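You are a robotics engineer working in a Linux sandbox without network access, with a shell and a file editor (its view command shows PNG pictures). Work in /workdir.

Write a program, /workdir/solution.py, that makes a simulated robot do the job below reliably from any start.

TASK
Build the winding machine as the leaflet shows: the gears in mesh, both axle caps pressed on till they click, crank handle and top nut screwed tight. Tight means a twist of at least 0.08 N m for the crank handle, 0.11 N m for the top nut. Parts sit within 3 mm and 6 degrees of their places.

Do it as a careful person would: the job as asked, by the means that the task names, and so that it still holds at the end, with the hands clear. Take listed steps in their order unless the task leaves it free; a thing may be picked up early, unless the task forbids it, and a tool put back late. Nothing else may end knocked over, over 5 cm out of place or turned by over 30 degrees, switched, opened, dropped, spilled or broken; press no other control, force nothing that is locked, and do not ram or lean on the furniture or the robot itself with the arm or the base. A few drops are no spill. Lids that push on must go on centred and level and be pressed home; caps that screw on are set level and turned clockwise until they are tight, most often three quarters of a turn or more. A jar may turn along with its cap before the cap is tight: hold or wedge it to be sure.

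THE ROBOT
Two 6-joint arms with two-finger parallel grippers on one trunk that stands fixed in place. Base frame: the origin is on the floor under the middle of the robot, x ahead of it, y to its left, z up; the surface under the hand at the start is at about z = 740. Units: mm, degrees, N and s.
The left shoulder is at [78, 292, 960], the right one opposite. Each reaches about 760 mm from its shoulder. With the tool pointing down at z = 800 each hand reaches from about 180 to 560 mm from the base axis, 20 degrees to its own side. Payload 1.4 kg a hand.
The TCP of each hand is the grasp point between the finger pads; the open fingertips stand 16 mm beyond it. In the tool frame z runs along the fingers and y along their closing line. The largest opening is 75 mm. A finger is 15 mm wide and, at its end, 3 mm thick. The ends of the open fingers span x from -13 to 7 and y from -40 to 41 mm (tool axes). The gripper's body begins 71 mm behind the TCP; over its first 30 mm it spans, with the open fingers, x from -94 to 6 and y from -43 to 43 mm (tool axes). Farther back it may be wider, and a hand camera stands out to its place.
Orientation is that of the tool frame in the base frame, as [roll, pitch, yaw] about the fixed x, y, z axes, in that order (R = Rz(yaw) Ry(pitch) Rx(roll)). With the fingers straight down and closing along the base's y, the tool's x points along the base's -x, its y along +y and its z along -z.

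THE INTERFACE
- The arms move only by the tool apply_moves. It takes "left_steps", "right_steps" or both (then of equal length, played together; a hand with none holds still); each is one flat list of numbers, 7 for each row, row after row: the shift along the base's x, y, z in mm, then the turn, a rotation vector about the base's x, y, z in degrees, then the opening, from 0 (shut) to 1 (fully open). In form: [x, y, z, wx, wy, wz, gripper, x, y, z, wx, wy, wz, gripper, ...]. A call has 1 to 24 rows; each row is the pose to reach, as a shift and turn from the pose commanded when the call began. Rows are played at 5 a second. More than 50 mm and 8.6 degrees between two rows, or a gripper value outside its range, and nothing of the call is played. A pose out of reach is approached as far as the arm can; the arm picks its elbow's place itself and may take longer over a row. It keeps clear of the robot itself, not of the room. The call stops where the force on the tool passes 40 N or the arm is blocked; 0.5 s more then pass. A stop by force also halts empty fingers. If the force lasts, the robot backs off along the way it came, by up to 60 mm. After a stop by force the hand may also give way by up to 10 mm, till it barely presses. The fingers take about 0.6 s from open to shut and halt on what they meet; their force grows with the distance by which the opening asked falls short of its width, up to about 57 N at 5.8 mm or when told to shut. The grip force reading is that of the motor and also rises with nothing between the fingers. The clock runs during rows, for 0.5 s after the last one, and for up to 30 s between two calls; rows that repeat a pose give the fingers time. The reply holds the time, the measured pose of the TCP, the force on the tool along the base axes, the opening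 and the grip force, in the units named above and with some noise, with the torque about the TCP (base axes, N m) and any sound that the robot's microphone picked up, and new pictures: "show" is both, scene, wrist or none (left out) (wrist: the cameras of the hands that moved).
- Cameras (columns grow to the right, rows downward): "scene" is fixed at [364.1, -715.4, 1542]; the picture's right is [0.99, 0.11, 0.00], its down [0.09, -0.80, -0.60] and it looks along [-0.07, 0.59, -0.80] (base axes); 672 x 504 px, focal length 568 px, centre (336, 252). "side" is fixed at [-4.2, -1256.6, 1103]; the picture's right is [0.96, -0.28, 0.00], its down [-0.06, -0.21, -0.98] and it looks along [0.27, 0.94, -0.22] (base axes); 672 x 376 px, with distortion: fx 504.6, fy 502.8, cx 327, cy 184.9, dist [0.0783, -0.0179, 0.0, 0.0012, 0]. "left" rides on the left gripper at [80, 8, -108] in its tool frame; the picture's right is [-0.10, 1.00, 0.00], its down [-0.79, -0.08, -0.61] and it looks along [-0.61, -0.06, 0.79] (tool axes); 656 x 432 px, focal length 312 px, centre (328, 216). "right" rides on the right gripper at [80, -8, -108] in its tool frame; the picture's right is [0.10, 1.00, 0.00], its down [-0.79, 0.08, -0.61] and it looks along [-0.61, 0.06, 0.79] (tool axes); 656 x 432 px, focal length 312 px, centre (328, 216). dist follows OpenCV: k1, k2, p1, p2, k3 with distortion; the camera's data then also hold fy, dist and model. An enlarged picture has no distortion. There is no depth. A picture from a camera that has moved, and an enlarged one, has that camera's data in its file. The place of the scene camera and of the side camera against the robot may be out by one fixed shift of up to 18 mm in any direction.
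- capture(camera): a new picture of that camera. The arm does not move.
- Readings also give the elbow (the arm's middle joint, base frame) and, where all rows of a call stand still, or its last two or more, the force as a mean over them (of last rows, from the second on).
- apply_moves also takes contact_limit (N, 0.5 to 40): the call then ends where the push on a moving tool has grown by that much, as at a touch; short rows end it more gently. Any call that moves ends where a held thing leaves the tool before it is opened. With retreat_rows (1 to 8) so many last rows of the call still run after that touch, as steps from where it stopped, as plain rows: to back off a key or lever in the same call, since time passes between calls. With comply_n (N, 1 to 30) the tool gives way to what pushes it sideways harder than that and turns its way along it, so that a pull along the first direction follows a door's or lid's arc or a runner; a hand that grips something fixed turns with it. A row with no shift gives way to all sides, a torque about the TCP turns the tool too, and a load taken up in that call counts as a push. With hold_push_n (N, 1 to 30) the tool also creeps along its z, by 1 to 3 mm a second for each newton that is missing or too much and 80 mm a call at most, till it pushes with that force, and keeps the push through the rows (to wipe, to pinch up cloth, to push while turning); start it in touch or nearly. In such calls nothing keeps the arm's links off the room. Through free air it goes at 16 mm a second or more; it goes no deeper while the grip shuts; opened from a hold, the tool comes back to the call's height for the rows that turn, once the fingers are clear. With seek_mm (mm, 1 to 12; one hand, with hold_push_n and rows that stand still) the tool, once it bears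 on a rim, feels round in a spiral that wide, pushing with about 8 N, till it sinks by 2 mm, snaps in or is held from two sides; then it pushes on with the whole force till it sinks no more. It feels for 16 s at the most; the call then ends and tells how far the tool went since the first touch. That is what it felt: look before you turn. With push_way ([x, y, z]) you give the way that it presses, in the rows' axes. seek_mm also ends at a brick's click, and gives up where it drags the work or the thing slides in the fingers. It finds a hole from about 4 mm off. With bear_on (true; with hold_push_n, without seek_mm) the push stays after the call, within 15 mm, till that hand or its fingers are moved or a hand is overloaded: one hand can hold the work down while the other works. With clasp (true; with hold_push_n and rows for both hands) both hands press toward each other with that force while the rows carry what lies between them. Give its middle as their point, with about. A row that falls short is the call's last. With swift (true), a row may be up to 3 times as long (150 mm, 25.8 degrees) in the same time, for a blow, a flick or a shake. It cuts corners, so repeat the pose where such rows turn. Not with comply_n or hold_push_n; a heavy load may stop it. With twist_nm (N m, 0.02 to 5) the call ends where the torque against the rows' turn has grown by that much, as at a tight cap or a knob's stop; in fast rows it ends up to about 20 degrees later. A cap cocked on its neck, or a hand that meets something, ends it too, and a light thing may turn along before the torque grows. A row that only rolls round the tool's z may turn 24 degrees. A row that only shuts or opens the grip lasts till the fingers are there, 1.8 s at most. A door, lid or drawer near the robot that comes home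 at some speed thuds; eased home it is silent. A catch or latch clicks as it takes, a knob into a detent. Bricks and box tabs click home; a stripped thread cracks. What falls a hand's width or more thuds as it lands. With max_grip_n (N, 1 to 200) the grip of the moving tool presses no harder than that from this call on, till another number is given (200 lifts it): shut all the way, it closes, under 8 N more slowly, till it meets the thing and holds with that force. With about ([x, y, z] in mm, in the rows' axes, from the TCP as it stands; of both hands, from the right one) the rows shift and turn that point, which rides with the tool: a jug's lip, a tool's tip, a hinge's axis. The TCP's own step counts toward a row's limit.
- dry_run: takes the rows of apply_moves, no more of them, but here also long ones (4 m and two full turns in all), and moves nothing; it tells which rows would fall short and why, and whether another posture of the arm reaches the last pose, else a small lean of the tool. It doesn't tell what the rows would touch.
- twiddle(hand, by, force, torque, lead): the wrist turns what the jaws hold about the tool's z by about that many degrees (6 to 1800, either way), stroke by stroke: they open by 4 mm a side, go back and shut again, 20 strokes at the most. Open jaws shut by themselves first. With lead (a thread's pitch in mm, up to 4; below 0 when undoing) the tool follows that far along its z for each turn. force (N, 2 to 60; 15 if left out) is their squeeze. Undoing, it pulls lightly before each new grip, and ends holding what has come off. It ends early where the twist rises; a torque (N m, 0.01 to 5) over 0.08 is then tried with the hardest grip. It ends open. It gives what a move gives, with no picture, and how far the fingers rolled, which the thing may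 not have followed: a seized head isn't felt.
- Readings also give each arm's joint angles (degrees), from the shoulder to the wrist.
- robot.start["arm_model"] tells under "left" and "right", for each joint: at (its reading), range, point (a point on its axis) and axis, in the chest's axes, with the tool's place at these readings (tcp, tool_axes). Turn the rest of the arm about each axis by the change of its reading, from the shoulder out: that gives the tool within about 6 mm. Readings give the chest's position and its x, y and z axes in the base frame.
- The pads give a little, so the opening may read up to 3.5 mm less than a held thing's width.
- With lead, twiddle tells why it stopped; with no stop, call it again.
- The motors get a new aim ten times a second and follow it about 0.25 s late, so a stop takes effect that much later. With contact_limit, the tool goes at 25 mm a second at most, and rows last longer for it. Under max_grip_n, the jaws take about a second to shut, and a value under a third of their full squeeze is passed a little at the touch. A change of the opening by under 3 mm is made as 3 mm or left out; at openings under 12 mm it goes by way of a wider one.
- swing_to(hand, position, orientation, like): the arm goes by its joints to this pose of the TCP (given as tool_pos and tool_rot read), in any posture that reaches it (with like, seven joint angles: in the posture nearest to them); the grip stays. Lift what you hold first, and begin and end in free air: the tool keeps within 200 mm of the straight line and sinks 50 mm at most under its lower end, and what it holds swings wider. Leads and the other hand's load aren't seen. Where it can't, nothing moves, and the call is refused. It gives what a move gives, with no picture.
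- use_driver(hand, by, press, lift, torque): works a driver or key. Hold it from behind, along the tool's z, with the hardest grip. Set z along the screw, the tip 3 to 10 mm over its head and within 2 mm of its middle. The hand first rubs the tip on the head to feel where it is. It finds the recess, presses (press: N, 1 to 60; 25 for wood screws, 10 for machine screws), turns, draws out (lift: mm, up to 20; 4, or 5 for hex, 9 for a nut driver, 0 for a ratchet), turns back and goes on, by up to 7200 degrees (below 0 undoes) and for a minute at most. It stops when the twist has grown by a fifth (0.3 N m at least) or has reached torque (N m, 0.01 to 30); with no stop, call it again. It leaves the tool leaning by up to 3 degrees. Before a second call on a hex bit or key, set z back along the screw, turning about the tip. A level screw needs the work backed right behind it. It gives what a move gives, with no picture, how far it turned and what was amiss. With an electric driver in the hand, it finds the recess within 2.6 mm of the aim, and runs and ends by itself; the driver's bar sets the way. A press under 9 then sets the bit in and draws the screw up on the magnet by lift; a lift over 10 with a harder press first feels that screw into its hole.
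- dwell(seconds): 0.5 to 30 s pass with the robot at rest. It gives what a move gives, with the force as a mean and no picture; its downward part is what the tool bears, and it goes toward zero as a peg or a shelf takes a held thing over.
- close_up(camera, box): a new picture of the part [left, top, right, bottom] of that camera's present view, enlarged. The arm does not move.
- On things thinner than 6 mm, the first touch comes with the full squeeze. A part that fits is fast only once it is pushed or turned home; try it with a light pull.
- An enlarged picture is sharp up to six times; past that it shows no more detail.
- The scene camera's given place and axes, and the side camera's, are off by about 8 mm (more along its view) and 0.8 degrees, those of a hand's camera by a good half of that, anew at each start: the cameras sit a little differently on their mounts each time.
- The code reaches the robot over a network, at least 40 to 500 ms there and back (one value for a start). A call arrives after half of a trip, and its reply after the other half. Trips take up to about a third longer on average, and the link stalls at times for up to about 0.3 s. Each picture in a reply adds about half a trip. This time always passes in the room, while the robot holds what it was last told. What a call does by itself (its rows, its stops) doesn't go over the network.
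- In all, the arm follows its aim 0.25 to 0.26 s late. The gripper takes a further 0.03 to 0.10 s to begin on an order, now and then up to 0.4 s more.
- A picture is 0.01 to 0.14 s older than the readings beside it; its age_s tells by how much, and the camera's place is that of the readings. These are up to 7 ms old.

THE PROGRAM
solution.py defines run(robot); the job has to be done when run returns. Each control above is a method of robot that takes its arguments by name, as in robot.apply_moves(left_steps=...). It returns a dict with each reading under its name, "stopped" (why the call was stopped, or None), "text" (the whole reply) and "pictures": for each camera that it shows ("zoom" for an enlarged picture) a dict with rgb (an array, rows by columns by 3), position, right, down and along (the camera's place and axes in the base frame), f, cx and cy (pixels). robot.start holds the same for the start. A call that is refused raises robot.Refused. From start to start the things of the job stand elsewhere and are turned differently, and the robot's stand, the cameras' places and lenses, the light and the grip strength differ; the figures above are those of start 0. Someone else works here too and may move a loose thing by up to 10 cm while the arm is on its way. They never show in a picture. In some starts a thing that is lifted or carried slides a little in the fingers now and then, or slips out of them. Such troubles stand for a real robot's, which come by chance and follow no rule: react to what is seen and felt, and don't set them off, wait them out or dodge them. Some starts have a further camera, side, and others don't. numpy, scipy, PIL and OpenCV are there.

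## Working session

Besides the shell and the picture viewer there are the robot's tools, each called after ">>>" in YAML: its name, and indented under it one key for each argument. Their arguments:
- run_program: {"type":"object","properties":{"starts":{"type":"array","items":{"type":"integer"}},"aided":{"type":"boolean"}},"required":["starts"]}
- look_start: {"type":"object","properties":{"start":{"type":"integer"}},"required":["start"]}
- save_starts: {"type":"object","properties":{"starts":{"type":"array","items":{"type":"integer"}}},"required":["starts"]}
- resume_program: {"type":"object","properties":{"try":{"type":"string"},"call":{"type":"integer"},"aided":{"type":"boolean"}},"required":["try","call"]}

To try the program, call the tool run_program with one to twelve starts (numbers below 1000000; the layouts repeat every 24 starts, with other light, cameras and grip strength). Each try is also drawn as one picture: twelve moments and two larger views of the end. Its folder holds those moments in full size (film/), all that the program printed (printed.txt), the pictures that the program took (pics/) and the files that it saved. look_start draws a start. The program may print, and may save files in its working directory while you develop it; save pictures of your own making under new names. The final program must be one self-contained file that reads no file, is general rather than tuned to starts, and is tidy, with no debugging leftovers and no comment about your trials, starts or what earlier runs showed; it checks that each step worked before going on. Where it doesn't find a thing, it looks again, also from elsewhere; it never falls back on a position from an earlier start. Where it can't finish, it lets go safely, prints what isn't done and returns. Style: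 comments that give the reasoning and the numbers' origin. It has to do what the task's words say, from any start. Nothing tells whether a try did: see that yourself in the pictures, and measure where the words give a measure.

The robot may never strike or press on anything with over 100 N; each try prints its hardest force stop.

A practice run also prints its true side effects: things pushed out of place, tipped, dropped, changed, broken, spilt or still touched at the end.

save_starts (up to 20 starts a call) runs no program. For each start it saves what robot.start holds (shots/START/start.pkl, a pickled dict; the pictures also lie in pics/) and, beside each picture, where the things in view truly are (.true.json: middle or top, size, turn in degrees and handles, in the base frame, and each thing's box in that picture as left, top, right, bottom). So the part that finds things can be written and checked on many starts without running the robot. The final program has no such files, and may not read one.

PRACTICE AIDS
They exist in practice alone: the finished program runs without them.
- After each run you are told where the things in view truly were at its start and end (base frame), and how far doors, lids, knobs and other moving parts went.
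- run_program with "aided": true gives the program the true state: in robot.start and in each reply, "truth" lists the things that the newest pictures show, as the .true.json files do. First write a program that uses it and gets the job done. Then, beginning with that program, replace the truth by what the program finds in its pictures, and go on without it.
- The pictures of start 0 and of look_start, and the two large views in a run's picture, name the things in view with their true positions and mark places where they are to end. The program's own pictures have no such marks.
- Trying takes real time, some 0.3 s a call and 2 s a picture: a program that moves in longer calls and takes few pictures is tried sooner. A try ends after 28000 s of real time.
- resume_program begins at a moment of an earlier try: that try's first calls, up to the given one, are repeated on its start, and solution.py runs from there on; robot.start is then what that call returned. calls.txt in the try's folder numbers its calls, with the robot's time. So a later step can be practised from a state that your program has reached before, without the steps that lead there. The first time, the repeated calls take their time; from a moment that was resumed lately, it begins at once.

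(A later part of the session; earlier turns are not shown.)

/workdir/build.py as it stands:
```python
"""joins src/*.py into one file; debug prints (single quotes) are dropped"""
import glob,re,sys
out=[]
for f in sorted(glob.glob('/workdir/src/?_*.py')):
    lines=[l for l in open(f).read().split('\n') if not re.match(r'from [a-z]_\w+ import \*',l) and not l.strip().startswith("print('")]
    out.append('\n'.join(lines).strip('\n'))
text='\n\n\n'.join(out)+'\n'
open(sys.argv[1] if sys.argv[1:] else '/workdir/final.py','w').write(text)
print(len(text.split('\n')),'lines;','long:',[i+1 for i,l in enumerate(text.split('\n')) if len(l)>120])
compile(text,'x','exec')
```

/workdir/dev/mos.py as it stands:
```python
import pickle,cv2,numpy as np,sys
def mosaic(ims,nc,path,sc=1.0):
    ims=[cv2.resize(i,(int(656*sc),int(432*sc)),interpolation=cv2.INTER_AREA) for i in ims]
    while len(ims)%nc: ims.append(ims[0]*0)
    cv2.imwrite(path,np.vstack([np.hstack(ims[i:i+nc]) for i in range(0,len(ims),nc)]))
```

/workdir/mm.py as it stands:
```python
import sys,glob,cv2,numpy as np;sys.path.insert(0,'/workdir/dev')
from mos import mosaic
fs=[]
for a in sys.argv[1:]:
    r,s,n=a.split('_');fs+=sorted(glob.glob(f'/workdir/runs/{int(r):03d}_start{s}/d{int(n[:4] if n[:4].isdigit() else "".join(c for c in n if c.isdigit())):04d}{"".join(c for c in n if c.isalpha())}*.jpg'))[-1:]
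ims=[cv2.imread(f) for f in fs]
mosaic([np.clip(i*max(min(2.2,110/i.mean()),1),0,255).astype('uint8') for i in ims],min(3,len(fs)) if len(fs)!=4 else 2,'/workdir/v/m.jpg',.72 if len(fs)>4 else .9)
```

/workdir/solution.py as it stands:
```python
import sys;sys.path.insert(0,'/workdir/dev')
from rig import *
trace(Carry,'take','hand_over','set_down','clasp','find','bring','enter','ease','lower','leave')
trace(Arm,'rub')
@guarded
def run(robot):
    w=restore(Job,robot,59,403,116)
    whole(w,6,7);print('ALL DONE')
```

```bash
cd /workdir; cp dev/final_058.py solution.py; awk '/===== yarn guide/,0' runs/056_start22/log.txt | cut -c1-150 | head -90; python3 mm.py 56_22_1113uide 56_22_1112uide 56_22_1111uide 56_22_1108uide 56_22_1107uide 56_22_1109uide; ls runs/056_start22/d11[01]*
```

```text
===== yarn guide
   1087 l rn guide f1096 sc 0.88 d [-2.  -1.6 -1.1 -0.1 -0.2  0. ] 0.2s
 1087 find yarn guide -> 
   1091 l rn guide f667 sc 0.89 0.89 d [ 0.  -0.5  0.5  0.1  0.4 -0.1] 0.6s
   1094 l rn guide f594 sc 0.85 0.86 d [ 0.3 -0.2  0.1 -0.   0.  -0. ] 0.6s
   1096 l rn guide f547 sc 0.85 0.87 d [-0.3 -0.   0.1 -0.  -0.  -0. ] 0.4s
 1099 clasp left yarn guide 20.5 -> 
   1102 l rn guide f541 sc 0.93 0.93 d [-0.   0.2  0.3 -0.4  0.2  0.1] 0.4s
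 1102 take left yarn guide 20.5 -> 1.00
   1105 l rn guide f556 sc 0.87 0.86 d [-0.   0.  -0.1 -0.  -0.   0. ] 0.4s
   1106 l base     f312 sc 0.44 0.53 0.46 d [ 2.   0.4  2.4 -0.1  0.2  0.1] 1.6s
 1106 bring left 35.0 -> 
   1107 l rn guide f556 sc 0.89 0.90 d [-0.  0. -0. -0. -0.  0.] 0.4s
   1108 l base     f574 sc 0.52 0.55 0.56 d [-0.  -0.2  0.9  0.   0.   0. ] 1.8s
   1110 l rn guide f556 sc 0.91 0.91 d [ 0.  0. -0.  0. -0. -0.] 0.3s
   1111 l base     f556 sc 0.53 0.51 0.55 d [-0.2 -0.6 -0.4  0.1 -0.   0. ] 1.9s
   1113 l rn guide f556 sc 0.00 0.00 d [0. 0. 0. 0. 0. 0.] FAILED
TROUBLE 1113 the yarn guide is not where it was ['build:129', 'put_guide:124', 'enter:225', 'check:204', '__init__:20']
At the yarn guide: the yarn guide is not where it was.
   1119 l rn guide f556 sc 0.90 0.90 d [ 0.  0.  0.  0.  0. -0.] 0.3s
rect base 0.6415216 [508.  52.] 31.999999999999993
flips [(0.24, -0.03), (0.26, 0.01), (0.25, 0.01), (0.7, 0.91)]
   1124 r base     f517 sc 0.91 d [-0.1  0.8  0.1 -0.1  0.   0. ] 0.7s
   1127 l rn guide f556 sc 0.90 0.91 d [ 0.  0. -0.  0. -0.  0.] 0.3s
   1128 l base     f312 sc 0.53 0.54 0.54 d [-0.8 -0.5 -0.3  0.  -0.1  0. ] 1.6s
 1128 bring left 35.0 -> 
   1129 l rn guide f556 sc 0.91 0.91 d [ 0.  0. -0.  0. -0.  0.] 0.3s
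   1130 l base     f564 sc 0.54 0.54 0.55 d [-0.  -0.2  0.2  0.  -0.   0. ] 1.8s
   1132 l rn guide f556 sc 0.00 0.00 d [0. 0. 0. 0. 0. 0.] FAILED
TROUBLE 1132 the yarn guide is not where it was ['build:129', 'put_guide:124', 'enter:225', 'check:204', '__init__:20']
At the yarn guide: the yarn guide is not where it was.
   1138 l rn guide f556 sc 0.90 0.93 d [ 0.   0.   0.1  0.1 -0.   0. ] 0.4s
rect base 0.6234763 [500.  52.] 31.999999999999993
flips [(0.26, 0.01), (0.29, 0.09), (0.23, -0.04), (0.73, 0.82)]
   1142 r base     f521 sc 0.92 d [-0.2  0.4  0.3 -0.   0.   0. ] 0.8s
spots [5.2] [384.51 142.77 829.78]
   1145 l rn guide f556 sc 0.66 0.85 d [ 0.3  0.7  1.7 -2.2 -0.1  0.1] 0.3s
 1152 set_down left -> 
   1154 l base     f563 sc 0.83 d [-0.5 -0.2 -0.9 -0.   0.   0. ] 0.3s
   1156 l base     f543 sc 0.89 d [ 0.2  0.4 -0.3 -0.1 -0.  -0. ] 0.3s
   1158 l base     f577 sc 0.82 d [-0.8 -0.4 -0.2  0.  -0.1 -0. ] 0.3s
   1160 l base     f563 sc 0.78 d [-0.9  0.9  0.3 -0.1 -0.  -0. ] 0.3s
   1162 l rn guide f1447 sc 0.83 d [ 1.3 -0.3 -0.4 -0.2 -0.3  0.5] 0.3s
 1162 find yarn guide -> 
   1166 l rn guide f668 sc 0.91 0.91 d [-0.7 -0.2 -0.2  0.1  0.   0.1] 0.5s
   1169 l rn guide f580 sc 0.90 0.90 d [-0.1  0.1 -0.1  0.   0.   0. ] 0.5s
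   1171 l rn guide f540 sc 0.91 0.91 d [-0.2 -0.  -0.1  0.  -0.   0. ] 0.5s
 1173 clasp left yarn guide 14.0 -> 
   1176 l rn guide f529 sc 0.91 0.90 d [-0.4  0.2 -0.2  0.3  0.2 -0.6] 0.4s
 1176 take left yarn guide 14.0 -> 1.00
   1181 l rn guide f539 sc 0.90 0.90 d [ 0.  -0.   0.   0.1 -0.   0.1] 0.4s
   1183 r base     f444 sc 0.88 d [ 1.2  0.2  0.3 -0.   0.1  0.2] 0.3s
 1185 bring left 35.0 -> 
   1186 l rn guide f539 sc 0.92 0.92 d [ 0.  -0.  -0.1 -0.   0.   0.1] 0.3s
   1187 r base     f689 sc 0.79 d [-0.   0.1  0.  -0.   0.   0. ] 0.2s
   1187 r rn guide f689 sc 0.84 0.94 d [-0.2  2.3  0.2 -0.   0.4 -0.4] 0.3s
   1188 l base     f868 sc 0.80 d [ 0.2 -0.9 -0.5  0.1 -0.  -0.1] 0.3s
   1190 l rn guide f525 sc 0.91 0.92 d [ 0.  -0.6  0.2 -0.  -0.6  0.1] 0.4s
   1191 r base     f706 sc 0.79 d [-0.   0.1  0.  -0.   0.   0. ] 0.2s
   1191 r rn guide f706 sc 0.92 0.92 d [-0.3  0.4  0.  -0.   0.  -0. ] 0.3s
   1192 l base     f847 sc 0.85 d [ 0.2 -0.  -0.2 -0.  -0.  -0. ] 0.2s
   1194 l rn guide f536 sc 0.88 0.88 d [ 0.  -0.1  0.1  0.   0.1 -0. ] 0.4s
   1195 r base     f760 sc 0.80 d [-0.1  0.   0.1 -0.   0.   0. ] 0.2s
   1195 r rn guide f760 sc 0.90 0.91 d [-0.   0.2  0.2 -0.   0.  -0. ] 0.3s
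   1196 l base     f824 sc 0.76 d [-0.1  0.1 -0.1 -0.  -0.   0. ] 0.2s
   1201 l rn guide f534 sc 0.87 0.88 d [ 0.  -0.   0.1  1.  -0.  -0. ] 0.4s
   1202 r base     f776 sc 0.81 d [-0.1 -0.   0.1 -0.   0.   0. ] 0.2s
   1202 r rn guide f776 sc 0.90 0.92 d [-0.5  0.5  0.8  0.2 -0.1 -0.7] 0.3s
   1203 l base     f812 sc 0.84 d [ 0.5 -0.  -0.3 -0.1 -0.   0. ] 0.3s
 1203 lower left 7.0 180.0 2.5 0.0 -> 14.00
   1205 l rn guide f532 sc 0.88 0.89 d [ 0.  -0.   0.1 -0.2  0.  -0. ] 0.4s
   1206 r base     f755 sc 0.80 d [-0.  -0.  -0.  -0.   0.1  0. ] 0.2s
   1206 r rn guide f755 sc 0.91 0.92 d [ 0.2 -0.2 -0.   0.  -0.  -0. ] 0.3s
   1207 l base     f824 sc 0.71 d [ 0.3 -0.1 -0.3 -0.1 -0.1  0. ] 0.3s
   1216 l rn guide f534 sc 0.86 0.88 d [ 0.1 -0.   0.1  0.1  0.   0.1] 0.4s
   1217 r base     f814 sc 0.75 d [-0.1 -0.1  0.  -0.   0.   0. ] 0.1s
   1217 r rn guide f814 sc 0.93 0.92 d [-0.1  0.2  0.2  0.1  0.  -0.2] 0.3s
   1218 l base     f805 sc 0.73 d [-0.   0.  -0.2 -0.  -0.   0. ] 0.3s
 1218 ease left 15.0 180.0 0.0 -> 
   1220 l rn guide f534 sc 0.89 0.74 d [ 0.  -0.   0.1  0.2 -0.   0. ] 0.4s
   1221 r base     f825 sc 0.75 d [-0.1 -0.1  0.1 -0.   0.   0. ] 0.2s
   1221 r rn guide f825 sc 0.93 0.92 d [-0.1  0.3  0.   0.1 -0.  -0.2] 0.3s
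   1222 l base     f799 sc 0.77 d [-0.1 -0.  -0.3 -0.  -0.1  0. ] 0.3s
 1222 lower left 7.0 180.0 2.5 0.0 -> 5.46
 1222 enter left 15.0 8.0 180.0 -> 
   1224 l rn guide f534 sc 0.88 0.90 d [-0.  -0.   0.1  0.5 -0.1  0. ] 0.4s
   1225 r base     f854 sc 0.76 d [-0.  -0.  -0.1 -0.   0.   0. ] 0.2s
   1225 r rn guide f854 sc 0.91 0.92 d [ 0.1 -0.   0.   0.2 -0.  -0.3] 0.3s
   1226 l base     f786 sc 0.72 d [ 0.3 -0.  -0.2 -0.1 -0.   0. ] 0.2s
 1226 lower left -1.0 180.0 -> 0.36
runs/056_start22/d1102uide.jpg
runs/056_start22/d1105uide.jpg
runs/056_start22/d1106base.jpg
runs/056_start22/d1107uide.jpg
runs/056_start22/d1108base.jpg
runs/056_start22/d1110uide.jpg
runs/056_start22/d1111base.jpg
runs/056_start22/d1113uide.jpg
runs/056_start22/d1119uide.jpg
```

View /workdir/v/m.jpg

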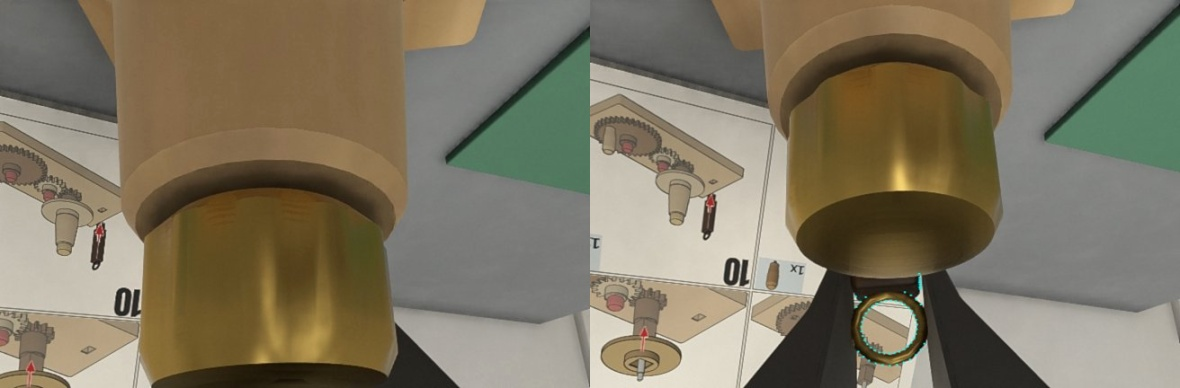

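```bash
cd /workdir; python3 build.py; python3 lint.py final.py | tail -5; cp final.py solution.py; cp final.py dev/final_061.py; rm -rf dev/src_061; cp -r src dev/src_061; diff dev/final_058.py solution.py
```

```text
2743 lines; long: []
unused facing in show_underside
unused top in press_cap
unused globals []
unused methods []
unknown attrs ['chain']
775c775
<         """Straight up, or as far as the arm reaches."""
---
>         """Straight up, or as far as the arm reaches. Only the elbow's limit has some degrees to spare."""
777c777,778
<         reached = np.cumprod(leeway(self.solve(np.array([raised(self.pose, z) for z in heights[1:]]))) > -3)
---
>         room = leeway(self.solve(np.array([raised(self.pose, z) for z in heights])) + [0, 0, 3, 0, 0, 0])
>         reached = np.cumprod(room[1:] > min(room[0], 0) - 0.5)
1243c1244
<     def match(self, arm, pic, thing):
---
>     def match(self, arm, pic, thing, effort=1):
1252c1253,1254
<         starts = [T0] + [nudge(T0, root @ random.normal(size=6), mid) for _ in range(int(min(doubt / 1.2, 14)))]
---
>         more = effort * int(min(doubt / 1.2, 14))
>         starts = [T0] + [nudge(T0, root @ random.normal(size=6), mid) for _ in range(more)]
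1257c1259
<         T, score, C, count = max((fit(shape, f[0], pic, T0, S, others, (1.5, 0.8, 0.5)) for f in fits[:2]),
---
>         T, score, C, count = max((fit(shape, f[0], pic, T0, S, others, (1.5, 0.8, 0.5)) for f in fits[:2 * effort]),
1279c1281
<         def retry(loose, doubt):
---
>         def retry(loose, doubt, effort=1):
1281c1283
<             again = self.match(arm, pic, thing)
---
>             again = self.match(arm, pic, thing, effort)
1292a1295,1297
>         elif moved is not None and thing.parent is None and found.score < 0.5:
>             # From 3 mm off, a part's rims pass for one another, and only some of the fits find the right ones.
>             found = retry(arm, 0.6 ** 2, 6)
```

>>> run_program:
  starts: [140,164,142,156,150,161,155,145,147,153,160,159]

```text
start 140: the program ran to its end; ended at 1958 s after 1162 calls; force stops 0; side effects: none; picture: runs/061_start140/film.png
truly, at the start (base frame, mm): machine base middle [454.0, -144.0, 816.0], turned -113.0 degrees; large gear middle [535.0, -387.0, 757.0], turned -176.0 degrees; idler gear middle [306.0, -435.0, 755.0], turned -31.0 degrees; spindle gear middle [400.0, -540.0, 780.0], turned -174.0 degrees; yarn plate middle [569.0, 170.0, 753.0], turned 81.0 degrees; winding core middle [554.0, 273.0, 776.0], turned 0.0 degrees; yarn guide middle [495.0, 267.0, 801.0], turned -8.0 degrees; axle cap middle [385.0, -482.0, 753.0], turned 153.0 degrees; axle cap middle [543.0, -543.0, 753.0], turned 152.0 degrees; crank handle middle [422.0, -362.0, 755.0], turned -63.0 degrees; top nut middle [377.0, 237.0, 754.0], turned 17.0 degrees; gear board middle [461.0, -438.0, 749.0], turned -87.0 degrees; machine parts board middle [427.0, 216.0, 751.0],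 turned -98.0 degrees
truly, at the end (base frame, mm): machine base middle [446.0, -144.0, 816.0], turned -111.0 degrees; large gear middle [419.0, -214.0, 775.0], turned -179.0 degrees; idler gear middle [447.0, -141.0, 775.0], turned 75.0 degrees; spindle gear middle [462.0, -101.0, 798.0], turned -10.0 degrees; yarn plate middle [462.0, -101.0, 812.0], turned 172.0 degrees; winding core middle [462.0, -101.0, 850.0], turned 172.0 degrees; yarn guide middle [488.0, -32.0, 801.0], turned -111.0 degrees; axle cap middle [447.0, -141.0, 794.0], turned 173.0 degrees; axle cap middle [419.0, -214.0, 794.0], turned -160.0 degrees; crank handle middle [381.0, -214.0, 796.0], turned -86.0 degrees; top nut middle [462.0, -101.0, 890.0], turned 6.0 degrees; gear board middle [461.0, -438.0, 749.0], turned -87.0 degrees; machine parts board middle [427.0, 216.0, 751.0], turned -98.0 degrees
At the large gear: the large gear is not where it was.
The winding machine is built.

start 164: the program ran to its end; ended at 2059 s after 1044 calls; force stops 0; side effects: none; picture: runs/061_start164/film.png
truly, at the start (base frame, mm): machine base middle [454.0, -144.0, 816.0], turned -113.0 degrees; large gear middle [535.0, -387.0, 757.0], turned -176.0 degrees; idler gear middle [306.0, -435.0, 755.0], turned -31.0 degrees; spindle gear middle [400.0, -540.0, 780.0], turned -174.0 degrees; yarn plate middle [569.0, 170.0, 753.0], turned 81.0 degrees; winding core middle [554.0, 273.0, 776.0], turned 0.0 degrees; yarn guide middle [495.0, 267.0, 801.0], turned -8.0 degrees; axle cap middle [385.0, -482.0, 753.0], turned 153.0 degrees; axle cap middle [543.0, -543.0, 753.0], turned 152.0 degrees; crank handle middle [422.0, -362.0, 755.0], turned -63.0 degrees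; top nut middle [377.0, 237.0, 754.0], turned 17.0 degrees; machine parts board middle [427.0, 216.0, 751.0], turned -98.0 degrees; gear board middle [461.0, -438.0, 749.0], turned -87.0 degrees
truly, at the end (base frame, mm): machine base middle [437.0, -127.0, 816.0], turned -115.0 degrees; large gear middle [406.0, -194.0, 775.0], turned 101.0 degrees; idler gear middle [439.0, -124.0, 775.0], turned 127.0 degrees; spindle gear middle [457.0, -85.0, 798.0], turned -89.0 degrees; yarn plate middle [457.0, -85.0, 812.0], turned 93.0 degrees; winding core middle [457.0, -85.0, 850.0], turned 93.0 degrees; yarn guide middle [489.0, -19.0, 801.0], turned -115.0 degrees; axle cap middle [439.0, -124.0, 794.0], turned 158.0 degrees; axle cap middle [405.0, -195.0, 794.0], turned -146.0 degrees; crank handle middle [398.0, -157.0, 796.0], turned -87.0 degrees; top nut middle [457.0, -85.0, 890.0], turned -20.0 degrees; gear board middle [461.0, -438.0, 749.0], turned -87.0 degrees; machine parts board middle [427.0, 216.0, 751.0], turned -98.0 degrees
The winding machine is built.

start 142: the program ran to its end; ended at 2716 s after 1227 calls; force stops 0; side effects: none; picture: runs/061_start142/film.png
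truly, at the start (base frame, mm): machine base middle [493.0, 38.0, 816.0], turned -148.0 degrees; large gear middle [521.0, -226.0, 757.0], turned 132.0 degrees; idler gear middle [377.0, -243.0, 757.0], turned 106.0 degrees; spindle gear middle [370.0, -370.0, 778.0], turned 155.0 degrees; yarn plate middle [490.0, 350.0, 754.0], turned -3.0 degrees; winding core middle [398.0, 221.0, 776.0], turned -62.0 degrees; yarn guide middle [562.0, 401.0, 801.0], turned 5.0 degrees; axle cap middle [389.0, -313.0, 753.0], turned -11.0 degrees; axle cap middle [649.0, -368.0, 753.0], turned -39.0 degrees; crank handle middle [685.0, -261.0, 749.0], turned 38.0 degrees; top nut middle [368.0, 380.0, 754.0], turned 31.0 degrees; gear board middle [515.0, -293.0, 749.0], turned -84.0 degrees; machine parts board middle [508.0, 335.0, 751.0], turned -85.0 degrees
truly, at the end (base frame, mm): machine base middle [483.0, 46.0, 816.0], turned -148.0 degrees; large gear middle [420.0, 6.0, 775.0], turned 70.0 degrees; idler gear middle [487.0, 47.0, 775.0], turned -68.0 degrees; spindle gear middle [523.0, 70.0, 798.0], turned -25.0 degrees; yarn plate middle [523.0, 70.0, 812.0], turned 67.0 degrees; winding core middle [523.0, 70.0, 850.0], turned 67.0 degrees; yarn guide middle [586.0, 109.0, 801.0], turned -149.0 degrees; axle cap middle [487.0, 48.0, 794.0], turned 0.0 degrees; axle cap middle [420.0, 6.0, 794.0], turned 10.0 degrees; crank handle middle [433.0, 42.0, 796.0], turned -51.0 degrees; top nut middle [523.0, 70.0, 890.0], turned 42.0 degrees; machine parts board middle [508.0, 335.0, 751.0], turned -85.0 degrees; gear board middle [515.0, -293.0, 749.0], turned -84.0 degrees
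At the spindle gear: the spindle gear is not where it was.
At the yarn guide: the yarn guide is not where it was.
At the yarn guide: the yarn guide is not where it was.
The winding machine is built.

start 156: the program ran to its end; ended at 2127 s after 1233 calls; force stops 0; side effects: none; picture: runs/061_start156/film.png
truly, at the start (base frame, mm): machine base middle [501.0, 65.0, 816.0], turned -160.0 degrees; large gear middle [601.0, -176.0, 757.0], turned -17.0 degrees; idler gear middle [465.0, -211.0, 757.0], turned 10.0 degrees; spindle gear middle [415.0, -363.0, 778.0], turned -28.0 degrees; yarn plate middle [557.0, 296.0, 754.0], turned -108.0 degrees; winding core middle [542.0, 473.0, 774.0], turned -15.0 degrees; yarn guide middle [578.0, 395.0, 801.0], turned -18.0 degrees; axle cap middle [398.0, -175.0, 753.0], turned -49.0 degrees; axle cap middle [360.0, -272.0, 747.0], turned 146.0 degrees; crank handle middle [690.0, -320.0, 749.0], turned 25.0 degrees; top nut middle [442.0, 273.0, 754.0], turned -176.0 degrees; machine parts board middle [503.0, 356.0, 751.0], turned -108.0 degrees; gear board middle [522.0, -236.0, 749.0], turned -88.0 degrees
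truly, at the end (base frame, mm): machine base middle [490.0, 80.0, 816.0], turned -166.0 degrees; large gear middle [418.0, 61.0, 775.0], turned -1.0 degrees; idler gear middle [494.0, 80.0, 775.0], turned -77.0 degrees; spindle gear middle [535.0, 91.0, 798.0], turned 65.0 degrees; yarn plate middle [535.0, 91.0, 812.0], turned -113.0 degrees; winding core middle [535.0, 91.0, 850.0], turned -23.0 degrees; yarn guide middle [607.0, 109.0, 801.0], turned -164.0 degrees; axle cap middle [494.0, 80.0, 794.0], turned -65.0 degrees; axle cap middle [418.0, 61.0, 794.0], turned 99.0 degrees; crank handle middle [456.0, 60.0, 796.0], turned -42.0 degrees; top nut middle [535.0, 91.0, 890.0], turned 159.0 degrees; machine parts board middle [503.0, 356.0, 751.0], turned -108.0 degrees; gear board middle [522.0, -236.0, 749.0], turned -88.0 degrees
truly, parts that move: light switch rocker turns from -7 (shut) to 7 (open) degrees: 7 at the start, 7 to 7 on the way, 7 at the end
At the winding core: the left arm is far off its aim.
At the crank handle: the base is not where it was.
The winding machine is built.

start 150: the program ran to its end; ended at 2112 s after 1061 calls; force stops 0; side effects: none; picture: runs/061_start150/film.png
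truly, at the start (base frame, mm): machine base middle [440.0, -132.0, 816.0], turned 62.0 degrees; large gear middle [523.0, -387.0, 757.0], turned -89.0 degrees; idler gear middle [312.0, -357.0, 756.0], turned 165.0 degrees; spindle gear middle [344.0, -459.0, 780.0], turned 138.0 degrees; yarn plate middle [564.0, 129.0, 754.0], turned -115.0 degrees; winding core middle [511.0, 301.0, 774.0], turned -177.0 degrees; yarn guide middle [526.0, 235.0, 801.0], turned 0.0 degrees; axle cap middle [566.0, -559.0, 747.0], turned -73.0 degrees; axle cap middle [426.0, -552.0, 747.0], turned 175.0 degrees; crank handle middle [429.0, -385.0, 755.0], turned 148.0 degrees; top nut middle [418.0, 194.0, 754.0], turned -54.0 degrees; gear board middle [459.0, -424.0, 749.0], turned -89.0 degrees; machine parts board middle [466.0, 175.0, 751.0], turned -90.0 degrees
truly, at the end (base frame, mm): machine base middle [428.0, -127.0, 816.0], turned 66.0 degrees; large gear middle [459.0, -59.0, 775.0], turned 42.0 degrees; idler gear middle [427.0, -130.0, 775.0], turned 105.0 degrees; spindle gear middle [409.0, -169.0, 798.0], turned -117.0 degrees; yarn plate middle [409.0, -169.0, 812.0], turned -115.0 degrees; winding core middle [409.0, -169.0, 850.0], turned 65.0 degrees; yarn guide middle [379.0, -237.0, 801.0], turned 66.0 degrees; axle cap middle [459.0, -59.0, 794.0], turned 10.0 degrees; axle cap middle [427.0, -130.0, 794.0], turned -119.0 degrees; crank handle middle [488.0, -34.0, 796.0], turned -95.0 degrees; top nut middle [409.0, -169.0, 890.0], turned -58.0 degrees; gear board middle [459.0, -424.0, 749.0], turned -89.0 degrees; machine parts board middle [466.0, 175.0, 751.0], turned -90.0 degrees
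truly, parts that move: light switch rocker turns from -7 (shut) to 7 (open) degrees: 7 at the start, 7 to 7 on the way, 7 at the end
The winding machine is built.

start 161: the program ran to its end; ended at 2383 s after 1142 calls; force stops 0; side effects: none; picture: runs/061_start161/film.png
truly, at the start (base frame, mm): machine base middle [324.0, -83.0, 816.0], turned -178.0 degrees; large gear middle [432.0, -276.0, 757.0], turned -172.0 degrees; idler gear middle [219.0, -287.0, 756.0], turned 175.0 degrees; spindle gear middle [468.0, -455.0, 780.0], turned -44.0 degrees; yarn plate middle [250.0, 193.0, 754.0], turned -81.0 degrees; winding core middle [416.0, 287.0, 776.0], turned -94.0 degrees; yarn guide middle [424.0, 341.0, 801.0], turned 5.0 degrees; axle cap middle [207.0, -421.0, 747.0], turned 43.0 degrees; axle cap middle [365.0, -364.0, 753.0], turned 32.0 degrees; crank handle middle [185.0, -388.0, 749.0], turned 36.0 degrees; top nut middle [471.0, 336.0, 754.0], turned -85.0 degrees; gear board middle [369.0, -371.0, 749.0], turned -89.0 degrees; machine parts board middle [369.0, 277.0, 751.0], turned -85.0 degrees; machine leaflet middle [649.0, -112.0, 873.0], turned -90.0 degrees
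truly, at the end (base frame, mm): machine base middle [323.0, -82.0, 816.0], turned -177.0 degrees; large gear middle [249.0, -85.0, 775.0], turned -137.0 degrees; idler gear middle [327.0, -82.0, 775.0], turned 167.0 degrees; spindle gear middle [370.0, -80.0, 798.0], turned 162.0 degrees; yarn plate middle [370.0, -80.0, 812.0], turned -16.0 degrees; winding core middle [370.0, -80.0, 850.0], turned -16.0 degrees; yarn guide middle [444.0, -76.0, 801.0], turned -177.0 degrees; axle cap middle [249.0, -85.0, 794.0], turned 108.0 degrees; axle cap middle [327.0, -81.0, 794.0], turned 144.0 degrees; crank handle middle [221.0, -111.0, 796.0], turned -5.0 degrees; top nut middle [369.0, -80.0, 890.0], turned 156.0 degrees; gear board middle [369.0, -371.0, 749.0], turned -89.0 degrees; machine parts board middle [369.0, 277.0, 751.0], turned -85.0 degrees
At the crank handle: the crank handle is not to be seen.
The winding machine is built.

start 155: the program ran to its end; ended at 2163 s after 1006 calls; force stops 0; side effects: none; picture: runs/061_start155/film.png
truly, at the start (base frame, mm): machine base middle [377.0, -55.0, 816.0], turned -161.0 degrees; large gear middle [488.0, -333.0, 757.0], turned -89.0 degrees; idler gear middle [363.0, -347.0, 757.0], turned -139.0 degrees; spindle gear middle [339.0, -462.0, 780.0], turned -27.0 degrees; yarn plate middle [406.0, 157.0, 754.0], turned 130.0 degrees; winding core middle [297.0, 255.0, 776.0], turned 97.0 degrees; yarn guide middle [467.0, 279.0, 801.0], turned -19.0 degrees; axle cap middle [259.0, -359.0, 747.0], turned 17.0 degrees; axle cap middle [552.0, -422.0, 753.0], turned -130.0 degrees; crank handle middle [284.0, -322.0, 755.0], turned -95.0 degrees; top nut middle [386.0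, 289.0, 754.0], turned 152.0 degrees; machine parts board middle [391.0, 242.0, 751.0], turned -109.0 degrees; gear board middle [424.0, -370.0, 749.0], turned -89.0 degrees
truly, at the end (base frame, mm): machine base middle [376.0, -54.0, 816.0], turned -159.0 degrees; large gear middle [306.0, -81.0, 775.0], turned -158.0 degrees; idler gear middle [379.0, -53.0, 775.0], turned 26.0 degrees; spindle gear middle [419.0, -38.0, 798.0], turned -178.0 degrees; yarn plate middle [419.0, -38.0, 812.0], turned -86.0 degrees; winding core middle [419.0, -38.0, 850.0], turned -86.0 degrees; yarn guide middle [488.0, -11.0, 801.0], turned -158.0 degrees; axle cap middle [379.0, -53.0, 794.0], turned -163.0 degrees; axle cap middle [306.0, -81.0, 794.0], turned -117.0 degrees; crank handle middle [270.0, -95.0, 796.0], turned -83.0 degrees; top nut middle [419.0, -38.0, 890.0], turned 143.0 degrees; gear board middle [424.0, -370.0, 749.0], turned -89.0 degrees; machine parts board middle [391.0, 242.0, 751.0], turned -109.0 degrees
truly, parts that move: light switch rocker turns from -7 (shut) to 7 (open) degrees: 7 at the start, 7 to 7 on the way, 7 at the end
At the winding core: the winding core is not where it was.
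The winding machine is built.

start 145: the program ran to its end; ended at 2403 s after 1279 calls; force stops 0; side effects: none; picture: runs/061_start145/film.png
truly, at the start (base frame, mm): machine base middle [460.0, 65.0, 816.0], turned 131.0 degrees; large gear middle [622.0, -218.0, 757.0], turned 85.0 degrees; idler gear middle [471.0, -143.0, 757.0], turned -126.0 degrees; spindle gear middle [408.0, -345.0, 778.0], turned -17.0 degrees; yarn plate middle [541.0, 300.0, 754.0], turned 169.0 degrees; winding core middle [428.0, 457.0, 776.0], turned 70.0 degrees; yarn guide middle [559.0, 449.0, 801.0], turned -4.0 degrees; axle cap middle [364.0, -130.0, 747.0], turned -92.0 degrees; axle cap middle [498.0, -265.0, 753.0], turned -175.0 degrees; crank handle middle [359.0, -292.0, 750.0], turned -162.0 degrees; top nut middle [669.0, 468.0, 748.0], turned -41.0 degrees; gear board middle [525.0, -227.0, 749.0], turned -92.0 degrees; machine parts board middle [495.0, 393.0, 751.0], turned -94.0 degrees
truly, at the end (base frame, mm): machine base middle [458.0, 66.0, 816.0], turned 131.0 degrees; large gear middle [409.0, 122.0, 775.0], turned 12.0 degrees; idler gear middle [460.0, 63.0, 775.0], turned 137.0 degrees; spindle gear middle [488.0, 31.0, 798.0], turned 52.0 degrees; yarn plate middle [488.0, 31.0, 812.0], turned 144.0 degrees; winding core middle [488.0, 31.0, 850.0], turned 54.0 degrees; yarn guide middle [537.0, -25.0, 801.0], turned -50.0 degrees; axle cap middle [460.0, 63.0, 794.0], turned -83.0 degrees; axle cap middle [409.0, 122.0, 794.0], turned 140.0 degrees; crank handle middle [446.0, 131.0, 796.0], turned -131.0 degrees; top nut middle [488.0, 31.0, 890.0], turned -81.0 degrees; machine parts board middle [495.0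, 393.0, 751.0], turned -94.0 degrees; gear board middle [525.0, -227.0, 749.0], turned -92.0 degrees
truly, parts that move: light switch rocker turns from -7 (shut) to 7 (open) degrees: 7 at the start, 7 to 7 on the way, 7 at the end
At the winding core: the left arm is far off its aim.
At the winding core: the left arm is far off its aim.
The winding machine is built.

start 147: the program ran to its end; ended at 2394 s after 1383 calls; force stops 0; side effects: none; picture: runs/061_start147/film.png
truly, at the start (base frame, mm): machine base middle [396.0, -107.0, 816.0], turned -13.0 degrees; large gear middle [534.0, -385.0, 757.0], turned -24.0 degrees; idler gear middle [380.0, -279.0, 757.0], turned -85.0 degrees; spindle gear middle [281.0, -414.0, 778.0], turned 37.0 degrees; yarn plate middle [476.0, 155.0, 754.0], turned 141.0 degrees; winding core middle [564.0, 333.0, 774.0], turned 148.0 degrees; yarn guide middle [478.0, 291.0, 801.0], turned -2.0 degrees; axle cap middle [570.0, -500.0, 747.0], turned 172.0 degrees; axle cap middle [356.0, -395.0, 753.0], turned 28.0 degrees; crank handle middle [524.0, -536.0, 749.0], turned 115.0 degrees; top nut middle [565.0, 254.0, 752.0], turned 53.0 degrees; gear board middle [433.0, -370.0, 749.0], turned -91.0 degrees; machine parts board middle [416.0, 234.0, 751.0], turned -92.0 degrees
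truly, at the end (base frame, mm): machine base middle [396.0, -107.0, 816.0], turned -16.0 degrees; large gear middle [468.0, -127.0, 775.0], turned 178.0 degrees; idler gear middle [392.0, -105.0, 775.0], turned 165.0 degrees; spindle gear middle [351.0, -94.0, 798.0], turned 62.0 degrees; yarn plate middle [351.0, -94.0, 812.0], turned 64.0 degrees; winding core middle [351.0, -94.0, 850.0], turned 154.0 degrees; yarn guide middle [281.0, -73.0, 801.0], turned 163.0 degrees; axle cap middle [468.0, -127.0, 794.0], turned -156.0 degrees; axle cap middle [392.0, -106.0, 794.0], turned 42.0 degrees; crank handle middle [430.0, -125.0, 796.0], turned 80.0 degrees; top nut middle [352.0, -94.0, 890.0], turned 20.0 degrees; gear board middle [433.0, -370.0, 749.0], turned -91.0 degrees; machine parts board middle [416.0, 234.0, 751.0], turned -92.0 degrees
truly, parts that move: light switch rocker turns from -7 (shut) to 7 (open) degrees: 7 at the start, 7 to 7 on the way, 7 at the end
At the yarn plate: the left arm was stopped in row 7 (left hand): the held thing left the tool.
At the winding core: the left arm is far off its aim.
At the yarn guide: the yarn guide does not go on.
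At the yarn guide: the yarn guide does not go on.
The winding machine is built.

start 153: the program ran to its end; ended at 1764 s after 1045 calls; force stops 0; side effects: none; picture: runs/061_start153/film.png
truly, at the start (base frame, mm): machine base middle [390.0, -76.0, 816.0], turned 163.0 degrees; large gear middle [484.0, -384.0, 757.0], turned 27.0 degrees; idler gear middle [261.0, -474.0, 755.0], turned -160.0 degrees; spindle gear middle [339.0, -323.0, 778.0], turned 140.0 degrees; yarn plate middle [303.0, 170.0, 754.0], turned 59.0 degrees; winding core middle [367.0, 293.0, 776.0], turned 150.0 degrees; yarn guide middle [482.0, 241.0, 801.0], turned -2.0 degrees; axle cap middle [317.0, -552.0, 753.0], turned -174.0 degrees; axle cap middle [555.0, -517.0, 753.0], turned -112.0 degrees; crank handle middle [304.0, -389.0, 755.0], turned 91.0 degrees; top nut middle [257.0, 265.0, 748.0], turned 82.0 degrees; machine parts board middle [420.0, 183.0, 751.0], turned -92.0 degrees; gear board middle [419.0, -443.0, 749.0], turned -89.0 degrees; machine leaflet middle [688.0, -111.0, 873.0], turned -90.0 degrees
truly, at the end (base frame, mm): machine base middle [367.0, -147.0, 816.0], turned 155.0 degrees; large gear middle [299.0, -116.0, 775.0], turned -33.0 degrees; idler gear middle [370.0, -149.0, 775.0], turned -155.0 degrees; spindle gear middle [409.0, -167.0, 798.0], turned 168.0 degrees; yarn plate middle [409.0, -167.0, 812.0], turned 80.0 degrees; winding core middle [409.0, -167.0, 850.0], turned 170.0 degrees; yarn guide middle [476.0, -198.0, 801.0], turned -24.0 degrees; axle cap middle [370.0, -149.0, 794.0], turned 1.0 degrees; axle cap middle [299.0, -116.0, 794.0], turned 6.0 degrees; crank handle middle [331.0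, -137.0, 796.0], turned -116.0 degrees; top nut middle [409.0, -167.0, 890.0], turned 47.0 degrees; gear board middle [419.0, -443.0, 749.0], turned -89.0 degrees; machine parts board middle [420.0, 183.0, 751.0], turned -92.0 degrees
The winding machine is built.

start 160: the program ran to its end; ended at 1677 s after 992 calls; force stops 0; side effects: none; picture: runs/061_start160/film.png
truly, at the start (base frame, mm): machine base middle [401.0, -110.0, 816.0], turned 51.0 degrees; large gear middle [524.0, -367.0, 757.0], turned -157.0 degrees; idler gear middle [364.0, -411.0, 757.0], turned 156.0 degrees; spindle gear middle [308.0, -528.0, 778.0], turned 169.0 degrees; yarn plate middle [429.0, 170.0, 754.0], turned -63.0 degrees; winding core middle [307.0, 184.0, 770.0], turned -140.0 degrees; yarn guide middle [532.0, 235.0, 801.0], turned 0.0 degrees; axle cap middle [548.0, -532.0, 753.0], turned 137.0 degrees; axle cap middle [617.0, -476.0, 747.0], turned 173.0 degrees; crank handle middle [586.0, -521.0, 755.0], turned 129.0 degrees; top nut middle [387.0, 262.0, 754.0], turned -148.0 degrees; machine parts board middle [471.0, 175.0, 751.0], turned -90.0 degrees; gear board middle [452.0, -463.0, 749.0], turned -83.0 degrees
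truly, at the end (base frame, mm): machine base middle [391.0, -98.0, 816.0], turned 52.0 degrees; large gear middle [438.0, -40.0, 775.0], turned 23.0 degrees; idler gear middle [389.0, -101.0, 775.0], turned 126.0 degrees; spindle gear middle [363.0, -135.0, 798.0], turned -88.0 degrees; yarn plate middle [363.0, -135.0, 812.0], turned 4.0 degrees; winding core middle [363.0, -135.0, 850.0], turned -86.0 degrees; yarn guide middle [317.0, -193.0, 801.0], turned 52.0 degrees; axle cap middle [389.0, -101.0, 794.0], turned 154.0 degrees; crank handle middle [473.0, -25.0, 796.0], turned 172.0 degrees; top nut middle [363.0, -135.0, 890.0], turned -127.0 degrees; gear board middle [452.0, -463.0, 749.0], turned -83.0 degrees; machine parts board middle [471.0, 175.0, 751.0], turned -90.0 degrees
truly, parts that move: light switch rocker turns from -7 (shut) to 7 (open) degrees: 7 at the start, 7 to 7 on the way, 7 at the end
At the idler gear: the idler gear is not where it was.
The winding machine is built.

start 159: the program ran to its end; ended at 1947 s after 1130 calls; force stops 0; side effects: none; picture: runs/061_start159/film.png
truly, at the start (base frame, mm): machine base middle [483.0, -14.0, 816.0], turned -2.0 degrees; large gear middle [577.0, -290.0, 757.0], turned -2.0 degrees; idler gear middle [396.0, -270.0, 757.0], turned 31.0 degrees; spindle gear middle [514.0, -404.0, 780.0], turned -83.0 degrees; yarn plate middle [462.0, 174.0, 754.0], turned -36.0 degrees; winding core middle [672.0, 240.0, 774.0], turned -14.0 degrees; yarn guide middle [583.0, 271.0, 801.0], turned -7.0 degrees; axle cap middle [436.0, -492.0, 747.0], turned 11.0 degrees; axle cap middle [590.0, -505.0, 747.0], turned -32.0 degrees; crank handle middle [467.0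, -521.0, 749.0], turned 53.0 degrees; top nut middle [538.0, 336.0, 752.0], turned -129.0 degrees; gear board middle [530.0, -373.0, 749.0], turned -91.0 degrees; machine parts board middle [516.0, 218.0, 751.0], turned -97.0 degrees
truly, at the end (base frame, mm): machine base middle [478.0, -21.0, 816.0], turned -6.0 degrees; large gear middle [553.0, -28.0, 775.0], turned 133.0 degrees; idler gear middle [475.0, -20.0, 775.0], turned -62.0 degrees; spindle gear middle [432.0, -16.0, 798.0], turned -31.0 degrees; yarn plate middle [432.0, -16.0, 812.0], turned -29.0 degrees; winding core middle [432.0, -16.0, 850.0], turned -29.0 degrees; yarn guide middle [359.0, -9.0, 801.0], turned -6.0 degrees; axle cap middle [553.0, -29.0, 794.0], turned 95.0 degrees; axle cap middle [475.0, -21.0, 794.0], turned 162.0 degrees; crank handle middle [527.0, -1.0, 796.0], turned 155.0 degrees; top nut middle [433.0, -16.0, 890.0], turned 115.0 degrees; gear board middle [530.0, -373.0, 749.0], turned -91.0 degrees; machine parts board middle [516.0, 218.0, 751.0], turned -97.0 degrees
At the crank handle: the right arm was stopped in row 8 (right hand): the held thing left the tool.
The winding machine is built.
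```

```bash
cd /workdir; ls runs/061_start160 runs/061_start160/film; ls runs/061_start160/pics | tail -5; tail -3 runs/061_start160/calls.txt
```

```text
runs/061_start160:
calls.txt
film
film.png
pics
printed.txt
solution.py

runs/061_start160/film:
00_0s.png
01_61s.png
02_117s.png
03_187s.png
04_266s.png
05_410s.png
06_572s.png
07_832s.png
08_978s.png
09_1213s.png
10_1417s.png
11_1677s.png
994_zoom.png
996_zoom.json
996_zoom.png
998_zoom.json
998_zoom.png
990 1673.9 s apply_moves
991 1675.5 s apply_moves
992 1677.3 s apply_moves
```

View /workdir/runs/061_start160/film.png

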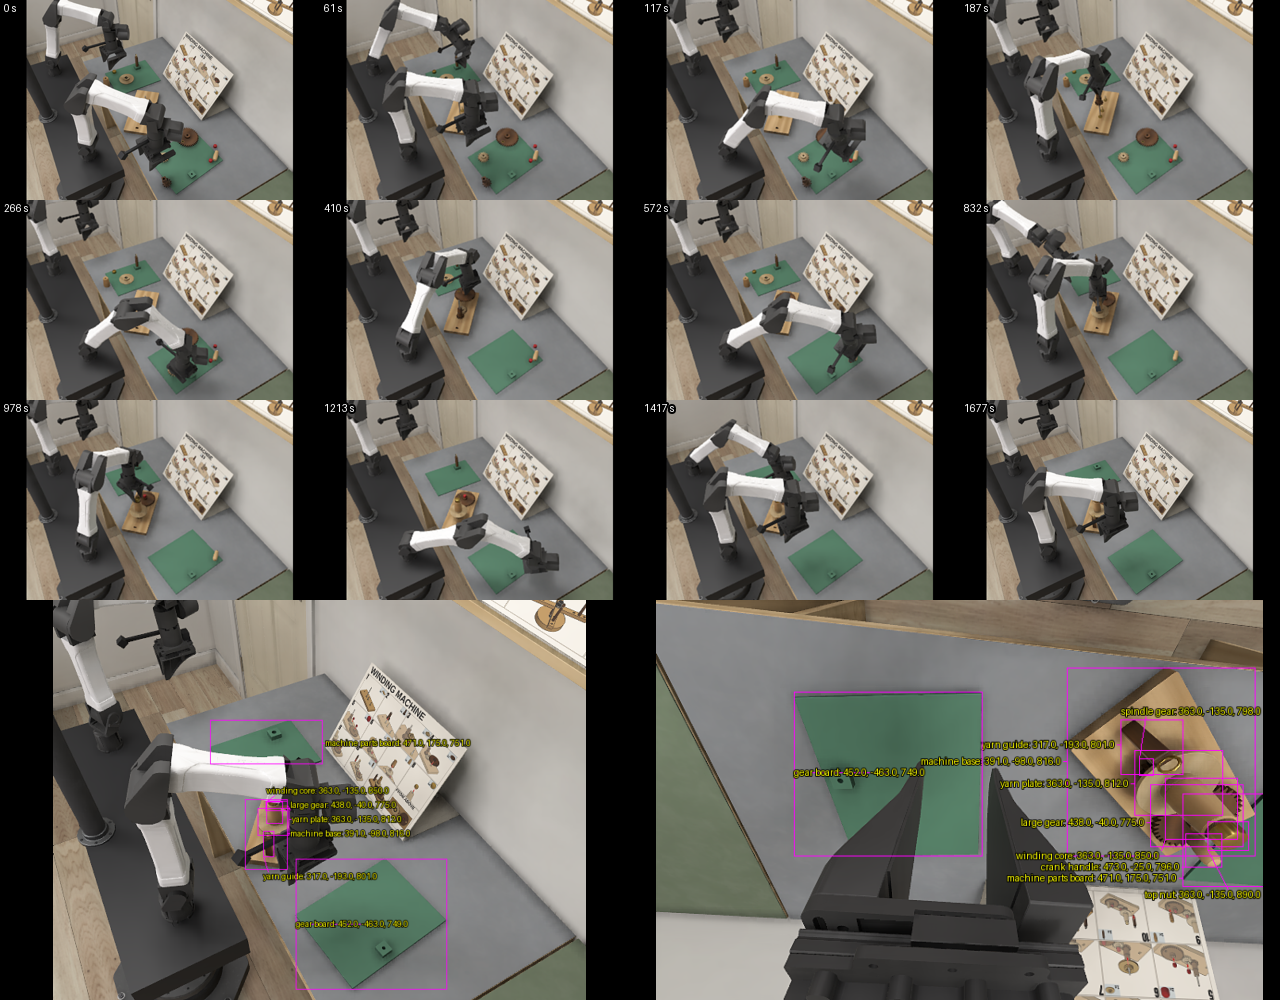

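View /workdir/runs/061_start153/film.png

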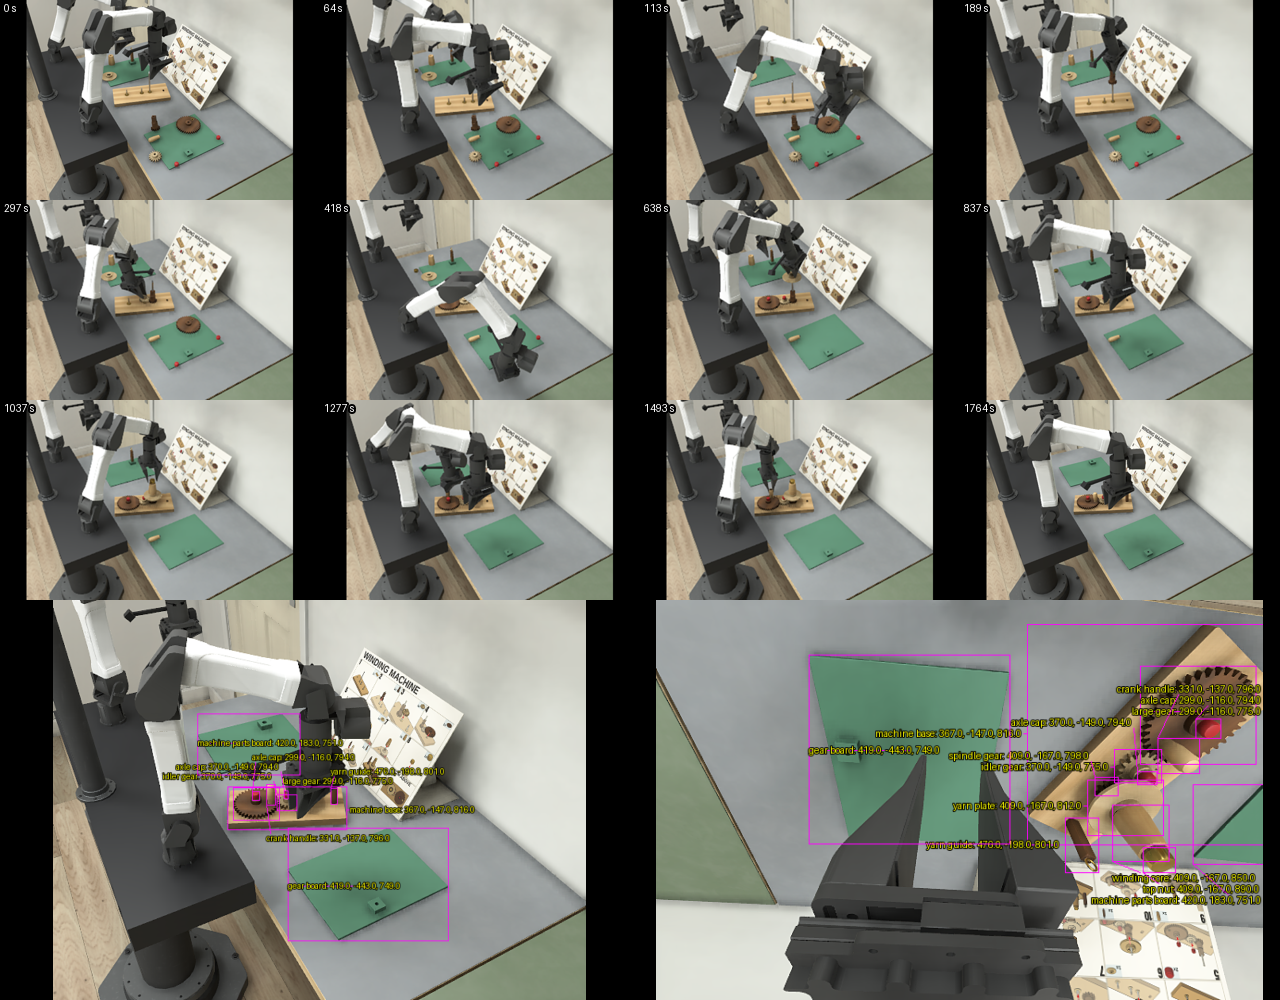

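```bash
cd /workdir; python3 - <<'E'
import sys,glob,cv2,numpy as np;sys.path.insert(0,'/workdir/dev')
from mos import mosaic
f=sorted(glob.glob('runs/061_start153/film/*.png'));ims=[cv2.imread(x) for x in (f[0],f[1],f[-1])]
h,w=ims[0].shape[:2];ims=[cv2.resize(i[h//5:h*3//4,w//4:w*4//5],(656,432)) for i in ims]
f=sorted(glob.glob('runs/061_start160/film/*.png'));i=cv2.imread(f[9]);ims.append(cv2.resize(i[h//3:h*2//3,w//3:w*2//3],(656,432)))
p=sorted(glob.glob('runs/061_start160/pics/*_zoom.png'),key=lambda s:int(s.split('/')[-1].split('_')[0]))
print(len(p));ims+=[cv2.imread(p[k]) for k in (-45,-52)]
mosaic(ims,3,'v/m.jpg',.7)
E
```

```text
352
```

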